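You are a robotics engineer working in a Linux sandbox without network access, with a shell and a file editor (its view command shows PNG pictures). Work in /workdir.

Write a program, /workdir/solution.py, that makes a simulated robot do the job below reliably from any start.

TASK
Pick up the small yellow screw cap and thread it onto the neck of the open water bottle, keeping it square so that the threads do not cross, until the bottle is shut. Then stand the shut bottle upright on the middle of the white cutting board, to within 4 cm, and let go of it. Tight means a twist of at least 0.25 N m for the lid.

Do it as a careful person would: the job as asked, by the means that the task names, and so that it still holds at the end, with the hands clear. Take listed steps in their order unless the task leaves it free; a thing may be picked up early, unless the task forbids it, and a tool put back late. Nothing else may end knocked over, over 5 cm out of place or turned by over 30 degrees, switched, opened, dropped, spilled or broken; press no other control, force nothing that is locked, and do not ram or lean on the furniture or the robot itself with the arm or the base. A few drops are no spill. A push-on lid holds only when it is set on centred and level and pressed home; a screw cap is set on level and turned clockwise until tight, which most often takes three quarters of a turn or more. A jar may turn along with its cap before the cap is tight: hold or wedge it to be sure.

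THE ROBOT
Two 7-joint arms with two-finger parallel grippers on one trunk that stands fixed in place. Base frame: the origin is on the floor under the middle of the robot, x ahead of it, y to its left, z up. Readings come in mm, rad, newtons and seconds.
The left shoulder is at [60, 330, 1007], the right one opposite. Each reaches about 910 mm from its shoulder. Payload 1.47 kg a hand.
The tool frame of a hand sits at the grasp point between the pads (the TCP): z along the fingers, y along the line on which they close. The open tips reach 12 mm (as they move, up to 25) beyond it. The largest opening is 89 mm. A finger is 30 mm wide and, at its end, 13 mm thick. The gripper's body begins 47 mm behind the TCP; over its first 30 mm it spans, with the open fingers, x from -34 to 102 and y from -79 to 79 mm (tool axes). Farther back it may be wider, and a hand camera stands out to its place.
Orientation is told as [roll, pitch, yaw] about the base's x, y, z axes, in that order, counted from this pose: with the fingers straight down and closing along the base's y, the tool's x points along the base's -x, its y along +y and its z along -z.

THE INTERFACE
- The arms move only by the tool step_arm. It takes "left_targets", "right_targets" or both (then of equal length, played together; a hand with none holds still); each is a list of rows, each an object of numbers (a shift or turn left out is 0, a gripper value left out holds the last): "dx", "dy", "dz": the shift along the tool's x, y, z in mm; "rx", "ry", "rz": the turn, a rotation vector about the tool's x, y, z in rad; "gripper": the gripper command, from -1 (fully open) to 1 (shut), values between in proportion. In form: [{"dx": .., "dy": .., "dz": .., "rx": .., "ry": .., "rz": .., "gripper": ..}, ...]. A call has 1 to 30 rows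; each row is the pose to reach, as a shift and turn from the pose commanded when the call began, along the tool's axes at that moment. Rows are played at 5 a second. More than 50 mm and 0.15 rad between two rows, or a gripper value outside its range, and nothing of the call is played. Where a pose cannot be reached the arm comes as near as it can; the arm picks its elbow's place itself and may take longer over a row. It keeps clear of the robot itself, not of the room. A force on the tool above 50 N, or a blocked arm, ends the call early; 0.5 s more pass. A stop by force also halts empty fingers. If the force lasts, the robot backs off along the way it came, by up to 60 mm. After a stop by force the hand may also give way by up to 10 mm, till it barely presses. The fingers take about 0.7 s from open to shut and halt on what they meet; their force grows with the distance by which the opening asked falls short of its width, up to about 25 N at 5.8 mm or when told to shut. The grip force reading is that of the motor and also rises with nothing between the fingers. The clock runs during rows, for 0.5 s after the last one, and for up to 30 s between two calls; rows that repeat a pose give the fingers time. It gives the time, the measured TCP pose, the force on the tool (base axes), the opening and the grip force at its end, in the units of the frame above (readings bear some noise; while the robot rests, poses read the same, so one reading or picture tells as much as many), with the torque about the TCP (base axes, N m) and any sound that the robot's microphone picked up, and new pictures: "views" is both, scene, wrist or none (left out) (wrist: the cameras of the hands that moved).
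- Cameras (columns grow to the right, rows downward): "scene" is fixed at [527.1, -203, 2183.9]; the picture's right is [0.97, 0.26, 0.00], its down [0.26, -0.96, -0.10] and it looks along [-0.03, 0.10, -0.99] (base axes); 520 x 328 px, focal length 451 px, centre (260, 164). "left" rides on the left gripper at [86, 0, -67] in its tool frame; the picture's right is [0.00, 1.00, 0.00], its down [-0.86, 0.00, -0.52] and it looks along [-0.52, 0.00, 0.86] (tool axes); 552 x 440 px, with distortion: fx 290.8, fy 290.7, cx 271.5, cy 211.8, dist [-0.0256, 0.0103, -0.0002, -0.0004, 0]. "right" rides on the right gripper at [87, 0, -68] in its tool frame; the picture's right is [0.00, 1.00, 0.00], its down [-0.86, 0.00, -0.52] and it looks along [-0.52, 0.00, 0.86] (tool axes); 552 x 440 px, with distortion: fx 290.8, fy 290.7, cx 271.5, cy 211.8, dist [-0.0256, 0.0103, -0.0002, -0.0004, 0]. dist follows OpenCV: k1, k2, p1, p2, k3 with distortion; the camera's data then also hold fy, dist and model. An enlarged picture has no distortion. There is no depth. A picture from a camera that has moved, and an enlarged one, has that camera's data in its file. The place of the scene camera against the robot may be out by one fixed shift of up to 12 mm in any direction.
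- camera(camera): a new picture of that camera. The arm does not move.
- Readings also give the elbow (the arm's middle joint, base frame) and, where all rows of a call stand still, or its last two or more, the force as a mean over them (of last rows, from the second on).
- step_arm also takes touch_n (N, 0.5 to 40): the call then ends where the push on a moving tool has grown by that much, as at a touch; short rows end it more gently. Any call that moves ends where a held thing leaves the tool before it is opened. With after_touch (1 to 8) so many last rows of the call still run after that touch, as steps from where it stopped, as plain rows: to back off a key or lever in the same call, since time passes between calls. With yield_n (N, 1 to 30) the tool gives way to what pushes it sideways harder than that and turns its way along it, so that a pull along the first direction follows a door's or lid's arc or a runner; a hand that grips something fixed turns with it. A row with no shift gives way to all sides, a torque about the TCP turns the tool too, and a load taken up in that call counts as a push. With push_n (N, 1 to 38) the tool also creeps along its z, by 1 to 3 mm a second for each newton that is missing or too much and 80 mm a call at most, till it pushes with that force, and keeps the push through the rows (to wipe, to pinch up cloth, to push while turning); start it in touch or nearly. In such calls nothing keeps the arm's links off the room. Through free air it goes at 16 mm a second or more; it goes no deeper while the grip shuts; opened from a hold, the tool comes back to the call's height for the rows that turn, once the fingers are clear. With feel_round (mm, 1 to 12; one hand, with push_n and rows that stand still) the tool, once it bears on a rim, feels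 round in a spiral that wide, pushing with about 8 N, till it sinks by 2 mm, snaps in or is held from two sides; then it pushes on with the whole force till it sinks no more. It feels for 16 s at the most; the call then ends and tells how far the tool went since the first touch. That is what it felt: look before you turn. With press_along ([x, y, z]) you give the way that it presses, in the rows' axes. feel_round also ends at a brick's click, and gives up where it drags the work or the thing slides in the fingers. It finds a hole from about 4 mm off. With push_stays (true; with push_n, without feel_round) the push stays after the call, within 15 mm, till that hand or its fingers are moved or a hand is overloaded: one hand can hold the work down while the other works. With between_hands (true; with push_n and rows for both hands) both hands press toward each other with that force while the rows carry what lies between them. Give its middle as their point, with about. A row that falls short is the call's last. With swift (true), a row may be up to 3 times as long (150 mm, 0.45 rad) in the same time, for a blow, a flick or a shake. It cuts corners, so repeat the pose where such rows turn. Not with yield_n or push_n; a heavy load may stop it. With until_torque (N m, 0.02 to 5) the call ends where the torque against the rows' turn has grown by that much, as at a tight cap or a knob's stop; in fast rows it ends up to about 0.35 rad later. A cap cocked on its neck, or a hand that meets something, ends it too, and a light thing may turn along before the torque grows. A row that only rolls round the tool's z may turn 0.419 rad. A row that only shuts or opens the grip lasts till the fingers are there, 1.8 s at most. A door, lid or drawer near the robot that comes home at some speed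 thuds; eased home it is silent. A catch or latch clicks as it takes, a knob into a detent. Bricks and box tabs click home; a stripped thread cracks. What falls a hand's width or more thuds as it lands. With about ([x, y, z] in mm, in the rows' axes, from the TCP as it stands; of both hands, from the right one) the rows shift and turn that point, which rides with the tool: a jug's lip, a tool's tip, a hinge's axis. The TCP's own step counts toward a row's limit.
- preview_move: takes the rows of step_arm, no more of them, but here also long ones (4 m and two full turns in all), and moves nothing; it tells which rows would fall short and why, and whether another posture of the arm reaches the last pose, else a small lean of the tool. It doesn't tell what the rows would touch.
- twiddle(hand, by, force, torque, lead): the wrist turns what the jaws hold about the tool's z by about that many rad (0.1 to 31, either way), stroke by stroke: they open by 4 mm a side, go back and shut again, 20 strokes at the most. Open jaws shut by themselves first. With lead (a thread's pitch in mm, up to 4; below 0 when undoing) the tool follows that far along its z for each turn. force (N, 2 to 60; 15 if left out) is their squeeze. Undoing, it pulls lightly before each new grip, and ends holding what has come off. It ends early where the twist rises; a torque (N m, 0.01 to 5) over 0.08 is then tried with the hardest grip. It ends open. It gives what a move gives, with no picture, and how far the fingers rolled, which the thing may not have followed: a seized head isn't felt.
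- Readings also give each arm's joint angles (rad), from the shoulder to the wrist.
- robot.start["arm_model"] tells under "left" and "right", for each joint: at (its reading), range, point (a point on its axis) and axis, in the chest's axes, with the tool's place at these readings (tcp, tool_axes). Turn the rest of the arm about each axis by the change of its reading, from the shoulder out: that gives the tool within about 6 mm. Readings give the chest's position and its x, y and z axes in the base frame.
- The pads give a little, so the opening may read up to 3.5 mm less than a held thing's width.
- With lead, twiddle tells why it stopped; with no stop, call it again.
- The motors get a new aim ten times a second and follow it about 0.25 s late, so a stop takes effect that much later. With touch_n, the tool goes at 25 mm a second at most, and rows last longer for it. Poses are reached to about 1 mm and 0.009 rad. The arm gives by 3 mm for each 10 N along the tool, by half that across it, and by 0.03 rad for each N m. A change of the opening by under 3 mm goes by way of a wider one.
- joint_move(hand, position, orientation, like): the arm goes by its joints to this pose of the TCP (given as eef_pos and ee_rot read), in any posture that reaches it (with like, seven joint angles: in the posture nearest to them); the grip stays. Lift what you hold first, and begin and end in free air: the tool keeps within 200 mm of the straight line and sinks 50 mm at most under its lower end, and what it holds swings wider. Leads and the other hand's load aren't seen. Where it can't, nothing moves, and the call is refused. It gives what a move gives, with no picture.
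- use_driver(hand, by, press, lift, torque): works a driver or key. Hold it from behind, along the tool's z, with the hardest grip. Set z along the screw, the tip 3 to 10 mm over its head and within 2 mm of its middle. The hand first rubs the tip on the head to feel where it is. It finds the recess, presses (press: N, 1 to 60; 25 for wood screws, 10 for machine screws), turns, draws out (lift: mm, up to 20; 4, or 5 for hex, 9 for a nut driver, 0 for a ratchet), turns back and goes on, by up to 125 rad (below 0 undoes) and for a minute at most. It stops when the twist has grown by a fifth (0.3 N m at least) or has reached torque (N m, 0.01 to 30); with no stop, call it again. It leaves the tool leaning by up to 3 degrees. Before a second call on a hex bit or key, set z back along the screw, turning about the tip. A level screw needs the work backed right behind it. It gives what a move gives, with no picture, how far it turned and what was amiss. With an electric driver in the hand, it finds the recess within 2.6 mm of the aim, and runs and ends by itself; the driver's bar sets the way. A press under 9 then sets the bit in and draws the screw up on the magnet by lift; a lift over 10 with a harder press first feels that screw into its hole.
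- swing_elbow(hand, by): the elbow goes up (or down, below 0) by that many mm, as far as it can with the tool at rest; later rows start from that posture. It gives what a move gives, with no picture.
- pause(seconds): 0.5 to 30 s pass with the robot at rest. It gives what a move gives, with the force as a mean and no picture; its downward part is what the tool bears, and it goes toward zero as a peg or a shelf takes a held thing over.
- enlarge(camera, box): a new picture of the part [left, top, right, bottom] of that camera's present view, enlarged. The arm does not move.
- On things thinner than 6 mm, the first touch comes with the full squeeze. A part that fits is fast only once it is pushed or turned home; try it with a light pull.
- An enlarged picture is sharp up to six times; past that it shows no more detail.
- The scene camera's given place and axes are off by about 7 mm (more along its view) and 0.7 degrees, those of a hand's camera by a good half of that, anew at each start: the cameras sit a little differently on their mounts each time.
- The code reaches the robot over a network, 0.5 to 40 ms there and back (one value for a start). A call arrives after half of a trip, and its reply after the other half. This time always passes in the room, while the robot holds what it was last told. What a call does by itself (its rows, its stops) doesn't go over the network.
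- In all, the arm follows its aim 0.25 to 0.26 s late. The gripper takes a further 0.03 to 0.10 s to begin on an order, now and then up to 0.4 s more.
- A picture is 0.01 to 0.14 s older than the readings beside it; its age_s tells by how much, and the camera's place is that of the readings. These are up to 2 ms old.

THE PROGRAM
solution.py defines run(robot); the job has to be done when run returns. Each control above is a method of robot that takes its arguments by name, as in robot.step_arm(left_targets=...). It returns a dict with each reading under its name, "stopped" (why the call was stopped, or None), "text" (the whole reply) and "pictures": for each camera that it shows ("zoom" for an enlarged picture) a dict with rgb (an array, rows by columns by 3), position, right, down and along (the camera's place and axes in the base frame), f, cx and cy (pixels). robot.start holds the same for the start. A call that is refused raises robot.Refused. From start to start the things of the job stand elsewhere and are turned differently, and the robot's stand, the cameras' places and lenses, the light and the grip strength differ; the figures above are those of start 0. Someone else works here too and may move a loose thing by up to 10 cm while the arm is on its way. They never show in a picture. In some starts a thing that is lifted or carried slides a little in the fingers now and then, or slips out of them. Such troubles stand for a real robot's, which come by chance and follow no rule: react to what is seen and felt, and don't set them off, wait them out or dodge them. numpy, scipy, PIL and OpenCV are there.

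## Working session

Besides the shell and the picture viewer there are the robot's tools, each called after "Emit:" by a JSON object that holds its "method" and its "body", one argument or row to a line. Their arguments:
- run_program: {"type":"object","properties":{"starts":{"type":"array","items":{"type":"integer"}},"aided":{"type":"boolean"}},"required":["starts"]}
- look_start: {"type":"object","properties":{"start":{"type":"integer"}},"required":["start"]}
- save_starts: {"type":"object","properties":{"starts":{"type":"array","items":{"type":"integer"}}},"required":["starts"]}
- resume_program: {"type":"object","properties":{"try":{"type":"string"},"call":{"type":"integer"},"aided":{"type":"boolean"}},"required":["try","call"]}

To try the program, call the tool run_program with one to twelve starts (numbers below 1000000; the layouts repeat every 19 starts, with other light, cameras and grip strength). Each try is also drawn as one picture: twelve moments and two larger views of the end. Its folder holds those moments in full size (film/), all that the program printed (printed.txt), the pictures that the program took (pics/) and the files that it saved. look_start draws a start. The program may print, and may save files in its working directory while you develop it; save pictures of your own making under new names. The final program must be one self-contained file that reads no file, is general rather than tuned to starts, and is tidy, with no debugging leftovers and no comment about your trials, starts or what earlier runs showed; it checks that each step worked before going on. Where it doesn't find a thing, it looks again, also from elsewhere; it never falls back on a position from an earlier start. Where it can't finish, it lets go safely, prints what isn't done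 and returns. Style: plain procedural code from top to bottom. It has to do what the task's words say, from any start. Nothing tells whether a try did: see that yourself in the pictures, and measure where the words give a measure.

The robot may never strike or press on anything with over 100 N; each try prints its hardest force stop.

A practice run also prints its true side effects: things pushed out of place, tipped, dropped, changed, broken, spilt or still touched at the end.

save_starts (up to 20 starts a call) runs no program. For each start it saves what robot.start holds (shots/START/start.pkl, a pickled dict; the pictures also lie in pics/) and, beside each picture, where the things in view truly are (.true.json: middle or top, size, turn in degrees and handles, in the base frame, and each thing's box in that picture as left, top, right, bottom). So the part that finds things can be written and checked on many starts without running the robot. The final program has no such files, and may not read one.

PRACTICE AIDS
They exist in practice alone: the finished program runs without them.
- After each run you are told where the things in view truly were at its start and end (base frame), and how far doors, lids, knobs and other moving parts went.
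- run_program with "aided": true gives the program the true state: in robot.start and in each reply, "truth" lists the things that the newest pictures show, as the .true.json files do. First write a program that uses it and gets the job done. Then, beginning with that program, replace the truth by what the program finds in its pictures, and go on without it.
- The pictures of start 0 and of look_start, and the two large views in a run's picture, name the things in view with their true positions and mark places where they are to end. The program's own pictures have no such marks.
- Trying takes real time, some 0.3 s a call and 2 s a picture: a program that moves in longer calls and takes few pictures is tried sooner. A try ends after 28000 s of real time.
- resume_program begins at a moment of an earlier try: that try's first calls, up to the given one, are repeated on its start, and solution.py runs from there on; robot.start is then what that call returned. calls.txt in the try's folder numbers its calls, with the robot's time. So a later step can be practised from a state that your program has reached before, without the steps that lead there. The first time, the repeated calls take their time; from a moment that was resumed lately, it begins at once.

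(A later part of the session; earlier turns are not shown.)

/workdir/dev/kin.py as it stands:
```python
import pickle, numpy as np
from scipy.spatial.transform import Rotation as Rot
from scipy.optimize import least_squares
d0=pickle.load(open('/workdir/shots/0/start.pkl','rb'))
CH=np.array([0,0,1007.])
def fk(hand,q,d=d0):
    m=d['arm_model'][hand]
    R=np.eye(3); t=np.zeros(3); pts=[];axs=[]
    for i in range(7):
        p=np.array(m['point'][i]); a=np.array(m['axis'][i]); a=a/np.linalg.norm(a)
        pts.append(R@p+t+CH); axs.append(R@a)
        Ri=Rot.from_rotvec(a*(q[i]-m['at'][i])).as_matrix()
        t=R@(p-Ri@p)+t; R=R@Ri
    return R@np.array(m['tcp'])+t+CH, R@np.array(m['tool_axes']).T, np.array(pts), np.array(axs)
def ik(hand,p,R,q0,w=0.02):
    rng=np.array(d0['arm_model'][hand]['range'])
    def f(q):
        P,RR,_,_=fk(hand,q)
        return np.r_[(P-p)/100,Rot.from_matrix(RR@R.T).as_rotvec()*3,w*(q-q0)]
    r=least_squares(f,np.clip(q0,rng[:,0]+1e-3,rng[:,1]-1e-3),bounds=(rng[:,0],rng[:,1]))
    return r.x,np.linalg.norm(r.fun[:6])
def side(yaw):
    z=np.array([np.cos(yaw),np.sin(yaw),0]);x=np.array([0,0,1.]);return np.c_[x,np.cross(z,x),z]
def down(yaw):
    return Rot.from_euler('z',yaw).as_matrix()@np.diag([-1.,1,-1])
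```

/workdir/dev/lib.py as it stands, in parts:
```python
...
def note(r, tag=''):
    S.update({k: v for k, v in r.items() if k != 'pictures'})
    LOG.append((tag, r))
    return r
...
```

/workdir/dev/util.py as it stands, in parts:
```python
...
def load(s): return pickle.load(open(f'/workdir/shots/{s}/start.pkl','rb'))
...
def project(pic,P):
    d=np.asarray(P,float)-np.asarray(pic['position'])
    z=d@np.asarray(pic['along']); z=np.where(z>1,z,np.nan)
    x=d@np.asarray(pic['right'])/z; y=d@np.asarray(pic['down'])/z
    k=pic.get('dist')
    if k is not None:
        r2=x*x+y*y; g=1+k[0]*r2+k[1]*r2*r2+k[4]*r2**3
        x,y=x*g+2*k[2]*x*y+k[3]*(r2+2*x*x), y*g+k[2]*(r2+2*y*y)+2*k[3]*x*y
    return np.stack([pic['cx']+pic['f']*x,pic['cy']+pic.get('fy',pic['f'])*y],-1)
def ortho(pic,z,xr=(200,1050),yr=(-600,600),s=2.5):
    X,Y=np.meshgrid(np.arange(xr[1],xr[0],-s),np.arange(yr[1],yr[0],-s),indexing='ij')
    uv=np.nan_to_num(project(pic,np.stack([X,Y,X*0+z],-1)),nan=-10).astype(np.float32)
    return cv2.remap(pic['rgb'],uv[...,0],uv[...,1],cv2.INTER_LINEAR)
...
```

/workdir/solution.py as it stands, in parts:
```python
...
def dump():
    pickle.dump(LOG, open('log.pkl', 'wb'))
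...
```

Emit:
{"method": "run_program", "body": {
  "starts": [16],
  "aided": true
}}

```text
start 16: the program ran to its end; ended at 14 s after 7 calls; force stops 0; side effects: none; picture: runs/014_start16/film.png
truly, at the start (base frame, mm): water bottle middle [440.0, 260.0, 848.0], turned -64.0 degrees; board top [647.0, -211.0, 751.0], turned 163.0 degrees; lid middle [600.0, 150.0, 748.0], turned -180.0 degrees; plastic board middle [647.0, -211.0, 745.0], turned 163.0 degrees
truly, at the end (base frame, mm): water bottle middle [440.0, 260.0, 848.0], turned -64.0 degrees; board top [647.0, -211.0, 751.0], turned 163.0 degrees; lid middle [600.0, 150.0, 748.0], turned -180.0 degrees; peel crumb middle [591.0, 272.0, 743.0], turned 160.0 degrees; part-peeled melon middle [734.0, 205.0, 794.0], turned 157.0 degrees; tool rest middle [741.0, 22.0, 761.0], turned -179.0 degrees; data lead plug middle [656.0, 395.0, 745.0], turned -179.0 degrees; plastic board middle [647.0, -211.0, 745.0], turned 163.0 degrees; lead sleeve middle [595.0, 433.0, 745.0], turned -177.0 degrees; red lead middle [635.0, 430.0, 745.0]; power lead plug middle [673.0, 418.0, 745.0], turned 157.0 degrees
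 t 2.1 right [420.4, -250.3, 1100.6] [0.0, 0.0, 0.0] F [-0.5, 0.2, 0.4] T [-0.02, 0.01, 0.0] w 88.7 0.1 q [0.307, -0.363, -0.072, 2.019, -0.024, 1.485, -2.899] stop None
 t 3.6 left [419.9, 251.2, 1150.2] [0.0, 0.0, 0.0] F [0.5, -0.9, 0.0] T [0.01, -0.01, 0.02] w 88.6 0.0 q [1.073, -0.44, -0.625, 1.84, -0.251, 1.665, -2.67] stop None
 t 8.5 right [501.4, 100.2, 849.6] [-1.457, 1.569, -3.03] F [-1.0, 0.2, -0.1] T [-0.01, 0.01, 0.02] w 49.8 0.0 q [0.557, 0.717, -0.152, 1.988, 2.014, 1.468, -2.698] stop None
top t 10.5 left [484.2, 115.5, 1201.5] [0.002, 0.288, 0.0] F [-0.3, 0.0, -0.2] T [0.01, -0.04, 0.02] w 88.6 0.0 q [0.555, 0.665, -0.649, 0.377, 0.583, 2.429, -2.779] stop None
roll t 14.0 right [500.0, 99.4, 850.3] [-1.571, 0.007, -3.14] F [-0.1, 0.4, -0.3] T [-0.04, 0.01, -0.05] w 49.8 0.0 q [0.436, 0.709, -0.017, 1.986, 1.958, 1.403, -1.161] stop None
```

```bash
cd /workdir/dev; python3 - <<'E'
from util import *
import pickle
from scipy.spatial.transform import Rotation as Rot
L=dict(pickle.load(open('../runs/014_start16/log.pkl','rb')))
ims=[]
for tag in('top','side'):
    pic=L[tag]['pictures']['left']
    o=ortho(pic,850,(330,670),(-330,150),0.6).copy()
    for x in range(-150,151,25):
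        r=int((670-500-x)/0.6); cv2.line(o,(0,r),(15,r),(255,0,0),1); cv2.line(o,(0,r),(800,r),(0,160,255),1) if x%50==0 else 0; cv2.putText(o,str(x),(18,r),0,0.4,(255,0,0),1)
    for z in range(-400,26,25):
        c=int((150-100-z)/0.6); cv2.line(o,(c,0),(c,600),(0,160,255),1) if z%50==0 else 0; cv2.putText(o,str(z),(c,12),0,0.4,(255,0,0),1)
    ims.append(o); print(pic['position'])
cv2.imwrite('../pics/m.png',np.hstack(ims)[:,:,::-1])
E
```

```text
[ 420.8  115.4 1291.4]
[ 420.8  115.7 1291.5]
```

View /workdir/pics/m.png

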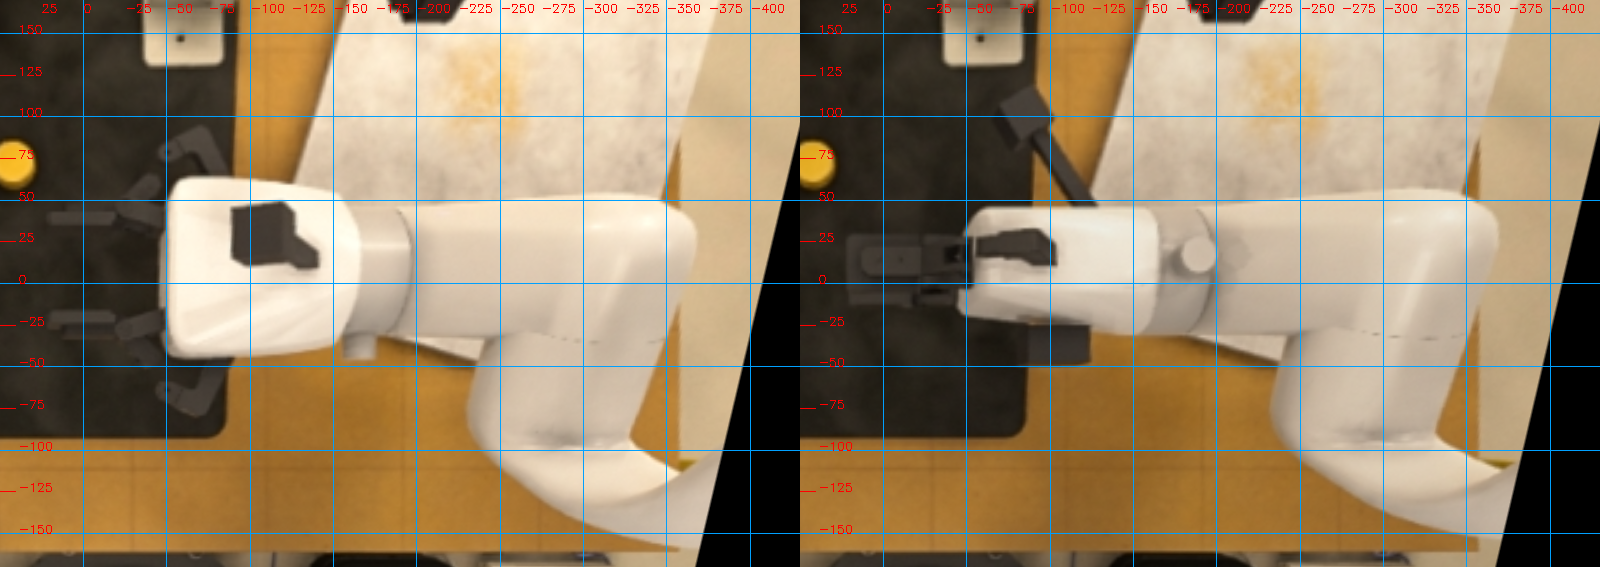

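```bash
cd /workdir/dev; python3 - <<'E'
from kin import *
np.set_printoptions(precision=2,suppress=True,linewidth=200)
print(d0['arm_model']['right']['range'])
q0=np.array([0.3,0.6,-0.4,2.0,1.8,1.6,-2.7])
for yawd in (50,65,80,90):
    print('yaw',yawd)
    for x in (320,400,500,600,700,780,850):
        s=''
        for y in (-500,-400,-300,-200,-100,0,100,200,300,360):
            q,e=ik('right',np.array([x,y,835.]),side(np.radians(yawd)),q0,0.002)
            P,R,pts,ax=fk('right',q)
            rng=np.array(d0['arm_model']['right']['range']); m=np.minimum(q-rng[:,0],rng[:,1]-q)
            s+=f" {'ok' if e<0.01 else 'XX'}{m.argmin()+1}:{m.min():.2f}/{q[3]:.1f}"
        print(x,s)
E
```

```text
[[-3.05433, 3.05433], [-2.02458, 2.05949], [-3.05433, 3.05433], [-0.05236, 3.15905], [-3.05433, 3.05433], [-1.65806, 3.10669], [-3.05433, 3.05433]]
yaw 50
320  ok7:0.00/2.3 ok7:0.00/2.6 ok7:0.00/2.9 ok7:0.00/3.1 ok7:0.00/3.1 XX5:0.00/2.9 XX7:0.00/2.7 XX5:0.00/2.4 XX7:0.00/2.0 XX7:0.00/1.8
400  ok7:0.07/2.2 ok7:0.00/2.5 ok7:0.00/2.8 ok7:0.00/2.9 ok7:0.00/2.9 ok7:0.00/2.8 XX7:0.00/2.5 XX5:0.00/2.2 XX7:0.00/1.9 XX5:0.00/1.6
500  ok7:0.26/2.0 ok7:0.17/2.3 ok7:0.11/2.5 ok7:0.07/2.6 ok7:0.03/2.6 ok7:0.00/2.5 ok7:0.00/2.3 XX5:0.00/2.0 XX7:0.00/1.6 XX7:0.00/1.3
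600  ok7:0.44/1.8 ok7:0.35/2.1 ok7:0.28/2.2 ok7:0.23/2.3 ok7:0.17/2.3 ok7:0.12/2.2 ok7:0.06/2.0 ok7:0.00/1.7 XX5:0.00/1.3 XX5:0.00/0.7
700  ok7:0.63/1.4 ok7:0.52/1.7 ok7:0.45/1.9 ok7:0.38/1.9 ok7:0.33/1.9 ok7:0.27/1.8 ok7:0.22/1.6 ok7:0.17/1.2 XX5:0.00/0.4 XX5:0.00/0.4
780  ok2:0.75/1.0 ok7:0.68/1.3 ok7:0.59/1.5 ok7:0.52/1.6 ok7:0.47/1.5 ok7:0.42/1.4 ok7:0.39/1.1 XX5:0.00/0.4 XX5:0.00/0.4 XX5:0.00/0.4
850  XX5:0.00/0.4 ok2:0.66/0.8 ok7:0.76/1.1 ok7:0.68/1.2 ok7:0.63/1.1 ok7:0.62/0.9 XX5:0.00/0.4 XX5:0.00/0.4 XX5:0.00/0.4 XX5:0.00/0.4
yaw 65
320  ok7:0.00/2.1 ok7:0.00/2.4 ok7:0.00/2.7 ok7:0.00/2.9 ok7:0.00/3.0 ok7:0.00/2.9 ok7:0.00/2.7 XX5:0.00/2.4 XX5:0.00/2.0 XX5:0.00/1.8
400  ok7:0.08/2.0 ok7:0.01/2.3 ok7:0.00/2.5 ok7:0.00/2.7 ok7:0.00/2.8 ok7:0.00/2.7 ok7:0.00/2.5 ok7:0.00/2.2 XX7:0.00/1.9 XX5:0.00/1.6
500  ok7:0.29/1.8 ok7:0.21/2.1 ok7:0.17/2.3 ok7:0.14/2.4 ok7:0.12/2.5 ok7:0.11/2.4 ok7:0.09/2.2 ok7:0.06/2.0 ok7:0.04/1.6 ok7:0.04/1.3
600  ok7:0.52/1.5 ok7:0.41/1.8 ok7:0.35/2.0 ok7:0.32/2.1 ok7:0.29/2.1 ok7:0.27/2.1 ok7:0.25/1.9 ok7:0.24/1.6 ok7:0.26/1.2 ok7:0.33/0.8
700  ok2:0.75/1.0 ok7:0.63/1.4 ok7:0.55/1.6 ok7:0.50/1.7 ok7:0.47/1.7 ok7:0.45/1.7 ok7:0.45/1.5 ok7:0.48/1.1 XX5:0.00/0.4 XX5:0.00/0.4
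780  XX2:0.27/0.4 ok2:0.67/0.8 ok7:0.75/1.2 ok7:0.68/1.3 ok7:0.64/1.3 ok7:0.64/1.2 ok7:0.68/1.0 XX5:0.00/0.4 XX5:0.00/0.4 XX5:0.00/0.4
850  XX2:0.28/0.4 XX5:0.00/0.4 XX5:0.00/0.4 ok2:0.58/0.6 ok2:0.60/0.7 XX5:0.00/0.4 XX5:0.00/0.4 XX5:0.00/0.4 XX5:0.00/0.4 XX5:0.00/0.4
yaw 80
320  ok7:0.00/1.9 ok7:0.00/2.3 ok7:0.00/2.5 ok7:0.00/2.7 ok7:0.00/2.8 ok7:0.00/2.8 ok7:0.00/2.6 ok7:0.00/2.3 ok7:0.00/2.0 ok7:0.00/1.8
400  ok7:0.08/1.7 ok7:0.02/2.1 ok7:0.01/2.3 ok7:0.01/2.5 ok7:0.03/2.6 ok7:0.05/2.5 ok7:0.07/2.4 ok7:0.09/2.2 ok7:0.11/1.8 ok7:0.13/1.6
500  ok7:0.33/1.5 ok7:0.24/1.8 ok7:0.21/2.1 ok7:0.20/2.2 ok7:0.21/2.3 ok7:0.22/2.2 ok7:0.24/2.1 ok7:0.26/1.9 ok7:0.30/1.5 ok7:0.36/1.3
600  ok7:0.64/1.1 ok7:0.49/1.5 ok7:0.42/1.7 ok7:0.40/1.9 ok7:0.40/1.9 ok7:0.40/1.9 ok7:0.42/1.7 ok7:0.46/1.5 ok7:0.56/1.1 ok2:0.57/0.6
700  XX5:0.00/0.4 ok2:0.69/0.9 ok7:0.68/1.2 ok7:0.63/1.4 ok7:0.61/1.5 ok7:0.62/1.4 ok7:0.65/1.2 ok2:0.74/0.9 XX5:0.00/0.4 XX5:0.00/0.4
780  XX2:0.30/0.4 XX2:0.28/0.4 XX5:0.00/0.4 ok2:0.65/0.8 ok2:0.71/0.9 ok2:0.66/0.8 XX5:0.00/0.4 XX5:0.00/0.4 XX5:0.00/0.4 XX5:0.00/0.4
850  XX2:0.31/0.4 XX2:0.29/0.4 XX5:0.00/0.4 XX5:0.00/0.4 XX5:0.00/0.4 XX5:0.00/0.4 XX5:0.00/0.4 XX5:0.00/0.4 XX5:0.00/0.4 XX5:0.00/0.4
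yaw 90
320  ok7:0.00/1.8 ok7:0.00/2.2 ok7:0.00/2.4 ok7:0.00/2.6 ok7:0.00/2.7 ok7:0.00/2.7 ok7:0.03/2.5 ok7:0.07/2.3 ok7:0.11/1.9 ok7:0.15/1.7
400  ok7:0.07/1.6 ok7:0.03/1.9 ok7:0.03/2.2 ok7:0.05/2.4 ok7:0.08/2.4 ok7:0.12/2.4 ok7:0.16/2.3 ok7:0.20/2.1 ok7:0.26/1.8 ok7:0.31/1.5
500  ok7:0.36/1.2 ok7:0.26/1.6 ok7:0.24/1.9 ok7:0.24/2.0 ok7:0.26/2.1 ok7:0.29/2.1 ok7:0.33/2.0 ok7:0.38/1.8 ok7:0.46/1.4 ok7:0.55/1.2
600  ok2:0.51/0.5 ok7:0.55/1.2 ok7:0.48/1.5 ok7:0.45/1.7 ok7:0.46/1.7 ok7:0.49/1.7 ok7:0.53/1.6 ok7:0.60/1.3 ok2:0.74/0.9 XX5:0.00/0.4
700  XX2:0.31/0.4 XX2:0.29/0.4 ok2:0.68/0.9 ok7:0.73/1.1 ok7:0.71/1.2 ok7:0.73/1.2 ok2:0.77/1.0 XX5:0.00/0.4 XX5:0.00/0.4 XX5:0.00/0.4
780  XX2:0.32/0.4 XX2:0.30/0.4 XX2:0.28/0.4 XX5:0.00/0.4 XX2:0.26/0.4 XX5:0.00/0.4 XX5:0.00/0.4 XX5:0.00/0.4 XX5:0.00/0.4 XX5:0.00/0.4
850  XX2:0.33/0.4 XX2:0.31/0.4 XX2:0.30/0.4 XX5:0.00/0.4 XX5:0.00/0.4 XX5:0.00/0.4 XX5:0.00/0.4 XX5:0.00/0.4 XX5:0.00/0.4 XX5:0.00/0.4
```

```bash
cd /workdir/dev; cat > mv.py <<'E'
import numpy as np
import cv2
from scipy.spatial.transform import Rotation as Rot
UP = np.array([0.0, 0.0, 1.0])
FINGERS_DOWN = np.diag([-1.0, 1.0, -1.0])
now = {}
aim = {}
def turned(axis, angle):
    return Rot.from_euler(axis, angle).as_matrix()
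def from_above(yaw, pitch=0.0):
    return turned('z', yaw) @ FINGERS_DOWN @ turned('y', pitch)
def from_side(x):
    yaw = np.radians(np.interp(x, [550, 740, 850], [90, 65, 45]))
    along = np.array([np.cos(yaw), np.sin(yaw), 0.0])
    return np.column_stack([UP, np.cross(along, UP), along])
def pose(hand):
    return np.array(now[hand + '_eef_pos'], float), Rot.from_euler('xyz', now[hand + '_ee_rot']).as_matrix() @ FINGERS_DOWN
def play(robot, hand, poses, width=None, **options):
    start, axes = aim[hand]
    rows = []
    for place, turn in poses:
        numbers = np.r_[axes.T @ (place - start), Rot.from_matrix(axes.T @ turn).as_rotvec()]
        rows.append(dict(zip(('dx', 'dy', 'dz', 'rx', 'ry', 'rz'), map(float, numbers))))
        if width is not None:
            rows[-1]['gripper'] = float(np.clip(1 - 2 * width / 89.0, -1, 1))
    now.update(robot.step_arm(**{hand + '_targets': rows}, **options))
    (place, turn), (at, axes) = poses[-1], pose(hand)
    slant = Rot.from_matrix(turn.T @ axes).as_rotvec()
    arrived = not now['stopped'] and np.linalg.norm(at - place) < 4 and np.linalg.norm(slant) < 0.04
    share = 0.3 if arrived else 1.0
    aim[hand] = place + share * (at - place), turn @ Rot.from_rotvec(share * slant).as_matrix()
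    return arrived
def move(robot, hand, place, turn=None, step=30.0, **options):
    start, axes = aim[hand]
    shift = np.asarray(place, float) - start
    swing = Rot.from_matrix(axes.T @ (axes if turn is None else turn)).as_rotvec()
    count = int(max(np.linalg.norm(shift) / step, np.linalg.norm(swing) / 0.12)) + 1
    poses = [(start + share * shift, axes @ Rot.from_rotvec(share * swing).as_matrix()) for share in np.arange(1, count + 1) / count]
    poses.append(poses[-1])
    parts = np.array_split(np.arange(len(poses)), len(poses) // 25 + 1)
    return all(play(robot, hand, [poses[i] for i in part], **options) for part in parts)
def left_yaw():
    x = aim['left'][1][:, 1]
    rough = now['left_joint angles'][6] + 2.7
    return rough + (np.arctan2(-x[0], x[1]) - rough + np.pi) % (2 * np.pi) - np.pi
def wind(robot, yaw):
    while abs(yaw - left_yaw()) > 0.05:
        place, axes = aim['left']
        angle = np.clip(yaw - left_yaw(), -2.8, 2.8)
        count = int(abs(angle) / 0.3) + 1
        if not play(robot, 'left', [(place, turned('z', angle * min(i + 1, count) / count) @ axes) for i in range(count + 1)]):
            break
def set_fingers(robot, hand, width):
    play(robot, hand, [aim[hand]] * 4, width=width)
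    return now[hand + '_gripper_width']
E
cat > a1.py <<'E'
import pickle, warnings
warnings.simplefilter('ignore')
np.set_printoptions(precision=1, suppress=True, linewidth=200)
LOG = []
TR = {}
def log(tag, r):
    LOG.append((tag, dict(r, readings={k: v for k, v in now.items() if k not in ('pictures', 'text', 'truth', 'arm_model')})))
    for t in r.get('truth', []):
        if t['name'] in ('lid', 'water bottle', 'board', 'part-peeled melon', 'tool rest'):
            c = np.array(t.get('centre', t.get('top')), float)
            old = TR.get(t['name'])
            if old is None or np.linalg.norm(old[0] - c) > 3: print('  [%s t%.1f] %s' % (tag, now['t'], t['name']), c, 'tilt', t.get('tilt'), 'from', None if old is None else old[0])
            TR[t['name']] = (c, t)
    return r
def snap(robot, cam, tag): return log(tag, robot.camera(camera=cam))
def zoom_at(robot, hand, P, rad, tag):
    p, R = pose(hand)
    d = R.T @ (np.array(P) - p) - [86.5, 0, -68]
    z = d @ [-0.517, 0, 0.856]; u = 271.5 + 290.8 * d[1] / z; v = 211.8 + 290.8 * (d @ [-0.856, 0, -0.517]) / z
    s = max(rad * 290.8 / z, 40)
    return log(tag, robot.enlarge(camera=hand, box=[int(max(0, u - s)), int(max(0, v - s)), int(min(552, u + s)), int(min(440, v + s))]))
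def st(tag, h='left'):
    print(tag, 't', now['t'], now[h + '_eef_pos'], now[h + '_ee_rot'], 'F', now[h + '_ft_force'], 'T', now[h + '_torque'], 'w', now[h + '_gripper_width'], 'q', np.array(now[h + '_joint angles']), 'el', np.array(now[h + '_elbow']), (now['stopped'] or '')[:120], [l[:150] for l in now['text'].split('\n') if 'sound' in l or 'reach' in l])
def B(): return TR['water bottle'][0][:2]
def run(robot):
    try: job(robot)
    finally: pickle.dump(LOG, open('log.pkl', 'wb'))
def job(robot):
    now.update(robot.start); log('start', robot.start)
    for h in ('left', 'right'): aim[h] = pose(h)
    move(robot, 'right', [380, -190, 1180], from_above(0))
    move(robot, 'left', [380, 170, 1180], from_above(0))
    snap(robot, 'left', 'survL'); snap(robot, 'right', 'survR'); snap(robot, 'scene', 'survS')
    zoom_at(robot, 'left' if B()[1] > 0 else 'right', np.r_[B(), 942], 45, 'zsurv')
    R = from_side(B()[0])
    now.update(robot.joint_move(hand='right', position=[480, -380, 1100], orientation=list(Rot.from_matrix(from_side(480) @ FINGERS_DOWN).as_euler('xyz')), like=[0.3, 0.6, -0.4, 2.0, 1.8, 1.6, -2.7]))
    aim['right'] = pose('right'); st('ready', 'right')
    move(robot, 'left', np.r_[B(), 1100], from_above(0.4))
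    snap(robot, 'left', 'high'); zoom_at(robot, 'left', np.r_[B(), 942], 35, 'zring0')
    for k, yaw in enumerate((4.6, 2.5, 0.4)):
        wind(robot, yaw); move(robot, 'left', np.r_[B(), 1005], from_above(yaw)); st('ring')
        zoom_at(robot, 'left', np.r_[B(), 942], 28, 'zring%d' % (k + 1))
    R = from_side(B()[0])
    move(robot, 'right', np.r_[B(), 1100] - 190 * R[:, 2], R)
    for off in (190, 110, 55):
        move(robot, 'right', np.r_[B(), 835] - off * R[:, 2], R); st('near', 'right')
        snap(robot, 'left', 'watch%d' % off)
    move(robot, 'right', np.r_[B(), 835], R, step=12)
    set_fingers(robot, 'right', 0); st('hold', 'right')
    zoom_at(robot, 'left', np.r_[B(), 942], 28, 'zring4')
    if 'lid' not in TR:
        move(robot, 'left', [560, 150, 1060], from_above(0.4)); snap(robot, 'left', 'search')
    C = TR['lid'][0]
    if np.linalg.norm(C[:2] - B()) < 160:
        spot = C[:2] + [-140, -90]
        move(robot, 'right', np.r_[B(), 843], step=4); st('lifted', 'right')
        move(robot, 'right', np.r_[spot, 843], from_side(spot[0]), step=12); st('shifted', 'right')
        move(robot, 'right', np.r_[spot, 825], step=2, touch_n=3); st('set', 'right')
        move(robot, 'left', np.r_[spot, 1005]); zoom_at(robot, 'left', np.r_[spot, 942], 28, 'zring5')
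    for z in (1005, 850, 795):
        if z == 1005: move(robot, 'left', np.r_[C[:2], z], from_above(0.4), width=50)
        else: move(robot, 'left', np.r_[C[:2], z], from_above(0.4), touch_n=8)
        st('cap')
        snap(robot, 'left', 'cap%d' % z); C = TR['lid'][0]
        zoom_at(robot, 'left', C, 28, 'zcap%d' % z)
    move(robot, 'left', np.r_[C[:2], 780]); move(robot, 'left', np.r_[C[:2], 768.5], step=4)
    set_fingers(robot, 'left', 0); st('grip')
    zoom_at(robot, 'left', C, 28, 'zgrip')
    ok = move(robot, 'left', np.r_[C[:2], 1005]) and move(robot, 'left', np.r_[B(), 1005]); st('carried')
    if ok: wind(robot, 2.6)
    if now['left_gripper_width'] < 20 or not ok:
        print('DROPPED', now['text'][-400:])
        now.update(robot.pause(seconds=2))
        move(robot, 'left', np.r_[aim['left'][0][:2], 1060], width=89)
        snap(robot, 'left', 'lost'); snap(robot, 'scene', 'lostS'); print(TR['lid'][1])
        C = TR['lid'][0]
        move(robot, 'left', np.r_[C[:2], 1010]); zoom_at(robot, 'left', C, 28, 'zlost')
        return
    move(robot, 'left', np.r_[B(), 995], from_above(2.6))
    zoom_at(robot, 'left', np.r_[B(), 963], 36, 'zover'); snap(robot, 'left', 'over')
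    p, R = pose('left'); held = R.T @ (TR['lid'][0] - p); print('held', held, TR['lid'][1]['tilt'])
    off = TR['lid'][0][:2] - p[:2]
    if np.linalg.norm(off) < 1.2: off = off * 0
    move(robot, 'left', np.r_[B() - off, 985]); st('above')
    move(robot, 'left', np.r_[B() - off, 960], step=1.5, touch_n=3); st('seat')
    zoom_at(robot, 'left', np.r_[B(), 952], 32, 'zseat'); print(TR['lid'][1])
    set_fingers(robot, 'left', 46)
    move(robot, 'left', np.r_[B(), 975]); zoom_at(robot, 'left', np.r_[B(), 952], 32, 'zloose'); print(TR['lid'][1])
    now.update(robot.twiddle(hand='left', by=12, force=20, torque=0.45, lead=3)); aim['left'] = pose('left'); st('twiddle'); print(now['text'].split('\n')[-3:])
    set_fingers(robot, 'left', 70)
    zoom_at(robot, 'left', np.r_[B(), 950], 32, 'zdone'); print(TR['lid'][1])
    move(robot, 'left', np.r_[B(), 1100], width=89); wind(robot, 5.0)
    snap(robot, 'left', 'board1'); snap(robot, 'scene', 'board1S')
    move(robot, 'left', [450, 170, 1180]); snap(robot, 'left', 'board2')
    G = TR['board'][0][:2]
    p = aim['right'][0]
    ok = move(robot, 'right', p + [0, 0, 22], step=6); st('lift', 'right')
    ok = ok and move(robot, 'right', [min(p[0], G[0]), G[1], p[2] + 22], step=15); st('across', 'right')
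    ok = ok and move(robot, 'right', [G[0], G[1], p[2] + 22], from_side(G[0]), step=15); st('out', 'right')
    snap(robot, 'scene', 'board3S'); snap(robot, 'right', 'board3R')
    move(robot, 'right', aim['right'][0] - [0, 0, 30], step=2, touch_n=3); st('down', 'right')
    set_fingers(robot, 'right', 89)
    p, R = aim['right']
    move(robot, 'right', p - 110 * R[:, 2], step=15); st('back', 'right')
    snap(robot, 'right', 'endR')
    move(robot, 'right', p - 110 * R[:, 2] + [0, 0, 120]); snap(robot, 'right', 'endR2'); snap(robot, 'scene', 'endS')
    print(TR['water bottle'][1])
E
cat mv.py a1.py > ../solution.py
```

```text
(no output)
```

Emit:
{"method": "run_program", "body": {
  "starts": [0,1,2,13],
  "aided": true
}}

```text
start 0: the program ran to its end; ended at 116 s after 76 calls; force stops 0; side effects: none; picture: runs/015_start0/film.png
truly, at the start (base frame, mm): water bottle middle [432.0, -178.0, 846.0], turned 11.0 degrees; board top [741.0, -221.0, 751.0], turned -5.0 degrees; lid middle [650.0, 100.0, 748.0], turned -180.0 degrees
truly, at the end (base frame, mm): water bottle middle [741.0, -221.0, 857.0], turned -13.0 degrees; lid middle [741.0, -221.0, 961.0], turned 11.0 degrees; plastic board middle [741.0, -221.0, 745.0], turned -5.0 degrees; tool rest middle [791.0, -28.0, 761.0], turned -179.0 degrees
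.601] F [-1.2, 0.8, 0.6] T [-0.02, 0.02, 0.05] w 31.1 q [ 0.8  0.6  0.3  1.2 -0.1  1.3  0.5] el [ 200.3  181.2 1225.8] stopped in row 11 (left hand): the force on the tool changed by as much as was asked; the commanded pose now lies on the []
  [zseat t62.1] lid [ 432. -178.  953.] tilt 0 from [ 432. -178.  974.]
{'name': 'lid', 'centre': [432.0, -178.0, 953.0], 'size': [32.0, 32.0, 13.0], 'yaw': -54.0, 'tilt': 0, 'foot_top_z': [946.0, 960.0]}
{'name': 'lid', 'centre': [432.0, -178.0, 953.0], 'size': [32.0, 32.0, 13.0], 'yaw': -54.0, 'tilt': 0, 'foot_top_z': [946.0, 960.0]}
twiddle t 91.0 [431.8, -177.8, 972.7] [-0.007, 0.003, 1.988] F [-0.1, 0.2, -0.2] T [0.0, 0.02, 0.0] w 47.1 q [ 0.7  0.6  0.3  1.2 -0.2  1.3 -0.1] el [ 200.8  185.1 1222.8] the twist at the wrist rose to the torque asked for []
['fingers rolled: 4.433', 'strokes: 4', 'stopped: the twist at the wrist rose to the torque asked for']
{'name': 'lid', 'centre': [432.0, -178.0, 950.0], 'size': [32.0, 32.0, 13.0], 'yaw': 37.0, 'tilt': 0, 'foot_top_z': [943.0, 957.0]}
lift t 101.5 [432.3, -179.5, 857.8] [2.836, 1.567, 1.265] F [-0.3, -0.5, -4.3] T [-0.01, 0.0, 0.05] w 59.3 q [-0.1  0.5 -0.1  2.3  1.3  1.7 -2.9] el [ 247.7 -362.  1233.6]  []
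across t 102.8 [431.9, -221.1, 858.1] [2.768, 1.567, 1.197] F [1.0, -0.1, -4.5] T [-0.04, 0.0, -0.03] w 59.3 q [-0.2  0.5 -0.2  2.3  1.3  1.8 -2.9] el [ 253.3 -377.9 1229.8]  []
out t 107.8 [740.0, -221.9, 857.8] [-1.95, 1.567, 2.328] F [-0.7, 0.0, -3.9] T [0.0, 0.01, -0.01] w 59.3 q [-0.1  0.9 -0.   1.5  1.8  1.4 -2.5] el [ 324.7 -370.1 1135.6]  []
  [board3S t107.8] water bottle [ 740. -221.  868.] tilt 0 from [ 432. -178.  847.]
  [board3S t107.8] lid [ 741. -221.  972.] tilt 0 from [ 432. -178.  950.]
down t 110.1 [741.0, -221.4, 846.8] [-2.293, 1.569, 1.976] F [0.1, -0.3, -2.0] T [-0.01, -0.08, -0.02] w 59.4 q [-0.1  1.  -0.   1.5  1.8  1.4 -2.5] el [ 327.2 -372.8 1132.5] stopped in row 8 (right hand): the force on the tool changed by as much as was asked; the commanded pose now lies on the []
back t 114.0 [694.5, -321.7, 847.3] [-2.269, 1.569, 1.999] F [0.7, 0.4, -0.1] T [0.0, -0.02, 0.0] w 88.8 q [-0.3  0.9 -0.1  1.6  1.7  1.6 -2.5] el [ 312.4 -415.9 1140.5]  []
  [endR t114.0] water bottle [ 741. -221.  857.] tilt 0 from [ 740. -221.  868.]
  [endR t114.0] lid [ 741. -221.  961.] tilt 0 from [ 741. -221.  972.]
{'name': 'water bottle', 'centre': [741.0, -221.0, 857.0], 'size': [64.0, 64.0, 213.0], 'yaw': -13.0, 'tilt': 0, 'foot_top_z': [751.0, 964.0]}

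start 1: the program ran to its end; ended at 115 s after 77 calls; force stops 0; side effects: none; picture: runs/015_start1/film.png
truly, at the start (base frame, mm): water bottle middle [365.0, 97.0, 846.0], turned 60.0 degrees; board top [674.0, -243.0, 751.0], turned 0.0 degrees
truly, at the end (base frame, mm): water bottle middle [674.0, -244.0, 857.0], turned 40.0 degrees; board top [674.0, -243.0, 751.0], turned 0.0 degrees; lid middle [674.0, -244.0, 961.0], turned 20.0 degrees; plastic board middle [674.0, -243.0, 745.0], turned 0.0 degrees; tool rest middle [741.0, 21.0, 761.0], turned -179.0 degrees
4] w 31.2 q [ 0.6 -0.3  0.1  2.3  0.   1.1  0.1] el [  27.8  345.6 1302.2] stopped in row 10 (left hand): the force on the tool changed by as much as was asked; the commanded pose now lies on the []
  [zseat t57.6] lid [364.  96. 953.] tilt 0 from [365.  96. 975.]
{'name': 'lid', 'centre': [364.0, 96.0, 953.0], 'size': [32.0, 32.0, 13.0], 'yaw': -54.0, 'tilt': 0, 'foot_top_z': [946.0, 960.0]}
{'name': 'lid', 'centre': [364.0, 97.0, 953.0], 'size': [32.0, 32.0, 13.0], 'yaw': -54.0, 'tilt': 0, 'foot_top_z': [946.0, 960.0]}
twiddle t 86.5 [364.0, 97.4, 972.8] [0.004, -0.002, 1.892] F [0.0, -0.4, -0.2] T [0.03, 0.0, -0.01] w 47.6 q [ 0.6 -0.3  0.1  2.3  0.   1.1 -0.6] el [  27.7  346.2 1302. ] the twist at the wrist rose to the torque asked for []
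['fingers rolled: 4.363', 'strokes: 4', 'stopped: the twist at the wrist rose to the torque asked for']
  [zdone t88.0] lid [364.  96. 950.] tilt 0 from [364.  97. 953.]
{'name': 'lid', 'centre': [364.0, 96.0, 950.0], 'size': [32.0, 32.0, 13.0], 'yaw': 36.0, 'tilt': 0, 'foot_top_z': [944.0, 957.0]}
lift t 96.9 [365.3, 96.3, 857.0] [-2.768, 1.566, 1.941] F [-0.3, -0.2, -5.3] T [0.02, 0.0, 0.0] w 60.7 q [ 0.3  0.5  0.3  2.4  2.1  1.3 -3. ] el [ 234.  -267.3 1241.4]  []
across t 102.2 [364.9, -243.3, 856.9] [-2.758, 1.565, 1.951] F [0.3, -0.1, -3.9] T [-0.03, 0.0, -0.01] w 60.7 q [-0.3  0.5 -0.2  2.4  1.1  1.8 -3. ] el [ 228.7 -391.4 1245.8]  []
out t 107.1 [672.8, -243.7, 854.1] [-3.128, 1.566, 1.297] F [-0.2, 0.9, -3.3] T [0.02, 0.03, 0.01] w 60.7 q [-0.2  0.9 -0.1  1.6  1.6  1.6 -2.5] el [ 314.5 -390.1 1151.5]  []
  [board3S t107.1] water bottle [ 673. -244.  866.] tilt 0 from [364.  96. 847.]
  [board3S t107.1] lid [ 672. -245.  970.] tilt 0 from [364.  96. 950.]
down t 109.2 [673.8, -243.4, 845.2] [2.972, 1.567, 1.115] F [-0.1, -0.4, -3.0] T [-0.03, 0.03, 0.03] w 60.7 q [-0.2  0.9 -0.1  1.6  1.6  1.6 -2.5] el [ 317.1 -388.1 1148. ] stopped in row 8 (right hand): the force on the tool changed by as much as was asked; the commanded pose now lies on the []
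back t 113.3 [641.7, -348.2, 845.0] [3.0, 1.567, 1.143] F [-0.3, -0.1, 0.8] T [0.01, -0.02, -0.01] w 89.1 q [-0.4  0.9 -0.1  1.6  1.5  1.8 -2.5] el [ 311.6 -435.2 1138.4]  []
  [endR t113.3] water bottle [ 674. -244.  857.] tilt 0 from [ 673. -244.  866.]
  [endR t113.3] lid [ 674. -244.  961.] tilt 0 from [ 672. -245.  970.]
{'name': 'water bottle', 'centre': [674.0, -244.0, 857.0], 'size': [64.0, 64.0, 213.0], 'yaw': 40.0, 'tilt': 0, 'foot_top_z': [751.0, 964.0]}

start 2: the program ran to its end; ended at 124 s after 82 calls; force stops 0; side effects: none; picture: runs/015_start2/film.png
truly, at the start (base frame, mm): water bottle middle [468.0, 145.0, 848.0], turned -97.0 degrees; board top [734.0, -250.0, 751.0], turned 165.0 degrees
truly, at the end (base frame, mm): water bottle middle [734.0, -251.0, 857.0], turned -129.0 degrees; board top [734.0, -250.0, 751.0], turned 165.0 degrees; lid middle [734.0, -251.0, 961.0], turned 3.0 degrees; plastic board middle [734.0, -250.0, 745.0], turned 165.0 degrees; tool rest middle [691.0, -29.0, 761.0], turned -179.0 degrees
297. ] stopped in row 6 (left hand): the force on the tool changed by as much as was asked; the commanded pose now lies on the  []
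  [zseat t66.0] lid [411.   8. 962.] tilt 2 from [411.   9. 975.]
{'name': 'lid', 'centre': [411.0, 8.0, 962.0], 'size': [32.0, 32.0, 13.0], 'yaw': -55.0, 'tilt': 2, 'foot_top_z': [955.0, 969.0]}
  [zloose t68.5] lid [411.   9. 955.] tilt 0 from [411.   8. 962.]
{'name': 'lid', 'centre': [411.0, 9.0, 955.0], 'size': [32.0, 32.0, 13.0], 'yaw': -56.0, 'tilt': 0, 'foot_top_z': [948.0, 962.0]}
twiddle t 95.2 [410.6, 9.5, 973.3] [-0.009, -0.004, 1.869] F [-0.6, -0.2, 0.4] T [0.0, -0.04, 0.01] w 47.1 q [ 0.8  0.  -0.1  2.  -0.   1.1 -0.5] el [  99.2  289.4 1297. ] the twist at the wrist rose to the torque asked for []
['fingers rolled: 4.625', 'strokes: 4', 'stopped: the twist at the wrist rose to the torque asked for']
  [zdone t96.7] lid [411.   7. 952.] tilt 0 from [411.   9. 955.]
{'name': 'lid', 'centre': [411.0, 7.0, 952.0], 'size': [32.0, 32.0, 13.0], 'yaw': 27.0, 'tilt': 0, 'foot_top_z': [945.0, 959.0]}
lift t 106.3 [411.7, 9.3, 856.8] [2.826, 1.569, 1.253] F [0.3, -0.8, -3.9] T [0.04, -0.04, 0.0] w 59.0 q [ 0.2  0.5  0.1  2.4  1.8  1.5 -2.9] el [ 239.8 -297.7 1242.6]  []
across t 110.6 [410.9, -251.6, 856.2] [2.806, 1.569, 1.232] F [-1.3, 0.6, -4.2] T [-0.01, -0.02, -0.02] w 59.0 q [-0.3  0.5 -0.2  2.3  1.2  1.8 -2.9] el [ 245.2 -390.4 1231.4]  []
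out t 115.8 [734.8, -248.5, 855.5] [-2.258, 1.571, 2.037] F [0.1, 0.3, -4.4] T [-0.01, 0.01, 0.02] w 59.0 q [-0.2  1.  -0.1  1.5  1.8  1.5 -2.5] el [ 324.2 -380.1 1135.1]  []
  [board3S t115.8] water bottle [ 734. -251.  869.] tilt 0 from [411.   7. 849.]
  [board3S t115.8] lid [ 734. -250.  973.] tilt 0 from [411.   7. 952.]
down t 118.3 [735.0, -248.5, 844.1] [-2.956, 1.569, 1.339] F [-0.5, 0.1, -3.9] T [0.01, -0.03, 0.0] w 59.0 q [-0.2  1.  -0.1  1.5  1.8  1.5 -2.5] el [ 327.8 -383.3 1123.6] stopped in row 9 (right hand): the force on the tool changed by as much as was asked; the commanded pose now lies on the []
back t 122.4 [690.2, -349.5, 843.6] [-1.238, 1.571, 3.054] F [-0.1, 0.3, 0.6] T [-0.03, -0.02, 0.03] w 88.8 q [-0.3  1.  -0.1  1.5  1.6  1.7 -2.5] el [ 313.4 -424.9 1132.3]  []
  [endR t122.4] water bottle [ 734. -251.  857.] tilt 0 from [ 734. -251.  869.]
  [endR t122.4] lid [ 734. -251.  961.] tilt 0 from [ 734. -250.  973.]
{'name': 'water bottle', 'centre': [734.0, -251.0, 857.0], 'size': [64.0, 64.0, 213.0], 'yaw': -129.0, 'tilt': 0, 'foot_top_z': [751.0, 964.0]}

start 13: the program ran to its end; ended at 115 s after 77 calls; force stops 0; side effects: none; picture: runs/015_start13/film.png
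truly, at the start (base frame, mm): water bottle middle [406.0, -221.0, 846.0], turned -112.0 degrees; board top [630.0, -250.0, 752.0], turned -90.0 degrees; lid middle [600.0, 100.0, 748.0], turned -180.0 degrees
truly, at the end (base frame, mm): water bottle middle [630.0, -250.0, 858.0], turned -123.0 degrees; board top [630.0, -250.0, 752.0], turned -90.0 degrees; lid middle [630.0, -251.0, 962.0], turned 26.0 degrees; plastic board middle [630.0, -250.0, 746.0], turned -90.0 degrees; tool rest middle [741.0, -28.0, 761.0], turned -179.0 degrees
3] F [0.6, -0.3, 1.2] T [-0.03, 0.1, 0.03] w 31.1 q [ 0.9  0.7  0.2  1.1 -0.1  1.4  0.5] el [ 194.9  149.6 1203. ] stopped in row 12 (left hand): the force on the tool changed by as much as was asked; the commanded pose now lies on the []
  [zseat t61.9] lid [ 406. -220.  953.] tilt 0 from [ 407. -219.  975.]
{'name': 'lid', 'centre': [406.0, -220.0, 953.0], 'size': [32.0, 32.0, 13.0], 'yaw': -54.0, 'tilt': 0, 'foot_top_z': [946.0, 960.0]}
{'name': 'lid', 'centre': [406.0, -220.0, 953.0], 'size': [32.0, 32.0, 13.0], 'yaw': -54.0, 'tilt': 0, 'foot_top_z': [947.0, 960.0]}
twiddle t 90.7 [406.8, -220.3, 971.5] [0.007, -0.004, 1.942] F [-0.2, 0.0, 0.5] T [0.01, 0.02, 0.0] w 47.4 q [ 0.8  0.7  0.3  1.1 -0.2  1.4 -0.1] el [ 197.8  151.9 1198.8] the twist at the wrist rose to the torque asked for []
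['fingers rolled: 4.433', 'strokes: 4', 'stopped: the twist at the wrist rose to the torque asked for']
{'name': 'lid', 'centre': [406.0, -220.0, 950.0], 'size': [32.0, 32.0, 13.0], 'yaw': 36.0, 'tilt': 0, 'foot_top_z': [943.0, 957.0]}
lift t 102.4 [407.1, -221.0, 858.5] [-2.789, 1.569, 1.925] F [-0.4, 0.2, -4.4] T [-0.01, 0.01, 0.03] w 60.3 q [-0.2  0.5 -0.2  2.4  1.2  1.8 -2.9] el [ 244.1 -376.6 1236.9]  []
across t 103.6 [408.2, -250.1, 856.8] [-2.862, 1.569, 1.852] F [0.0, 0.2, -4.2] T [0.02, 0.0, -0.03] w 60.3 q [-0.2  0.5 -0.2  2.3  1.2  1.8 -2.9] el [ 246.1 -387.4 1231.3]  []
out t 107.3 [629.4, -249.9, 857.3] [-0.597, 1.567, -2.351] F [0.3, 0.0, -4.5] T [-0.04, 0.01, -0.02] w 60.3 q [-0.2  0.8 -0.1  1.7  1.5  1.7 -2.6] el [ 307.4 -390.1 1161.1]  []
  [board3S t107.3] water bottle [ 629. -249.  867.] tilt 0 from [ 407. -220.  847.]
  [board3S t107.3] lid [ 630. -248.  971.] tilt 0 from [ 407. -220.  950.]
down t 109.4 [629.5, -250.0, 848.7] [-0.625, 1.569, -2.377] F [0.1, 0.0, -4.1] T [0.0, -0.07, -0.04] w 60.3 q [-0.2  0.9 -0.1  1.7  1.5  1.7 -2.6] el [ 312.8 -391.9 1155.7] stopped in row 8 (right hand): the force on the tool changed by as much as was asked; the commanded pose now lies on the []
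back t 113.3 [609.8, -358.2, 849.8] [-0.651, 1.567, -2.405] F [0.2, -0.6, -0.8] T [0.0, -0.01, 0.0] w 89.0 q [-0.4  0.9 -0.2  1.6  1.4  1.9 -2.5] el [ 303.3 -438.3 1137.8]  []
  [endR t113.3] water bottle [ 630. -250.  858.] tilt 0 from [ 629. -249.  867.]
  [endR t113.3] lid [ 630. -251.  962.] tilt 0 from [ 630. -248.  971.]
{'name': 'water bottle', 'centre': [630.0, -250.0, 858.0], 'size': [64.0, 64.0, 213.0], 'yaw': -123.0, 'tilt': 0, 'foot_top_z': [752.0, 965.0]}
```

```bash
cd /workdir/dev; python3 - <<'E'
s=open('a1.py').read()
s=s.replace("LOG = []\n","LOG = []\n_f = open('dbg.txt', 'w')\n_print = print\ndef print(*a): _print(*a, file=_f, flush=True)\n",1)
s=s.replace("    finally: pickle.dump","    except Exception:\n        import traceback; _print(traceback.format_exc()[-400:])\n    finally: pickle.dump")
s=s.replace("print('DROPPED', now['text'][-400:])","_print('DROPPED'); print(now['text'])")
open('a1.py','w').write(s)
E
cat mv.py a1.py > ../solution.py; grep -h "from \[" ../runs/015_*/printed.txt | grep -v "zseat\|board3\|endR\|zover\|zdone\|zloose" | head -20
```

```text
  [zring5 t39.4] water bottle [411.   9. 849.] tilt 0 from [468. 145. 849.]
```

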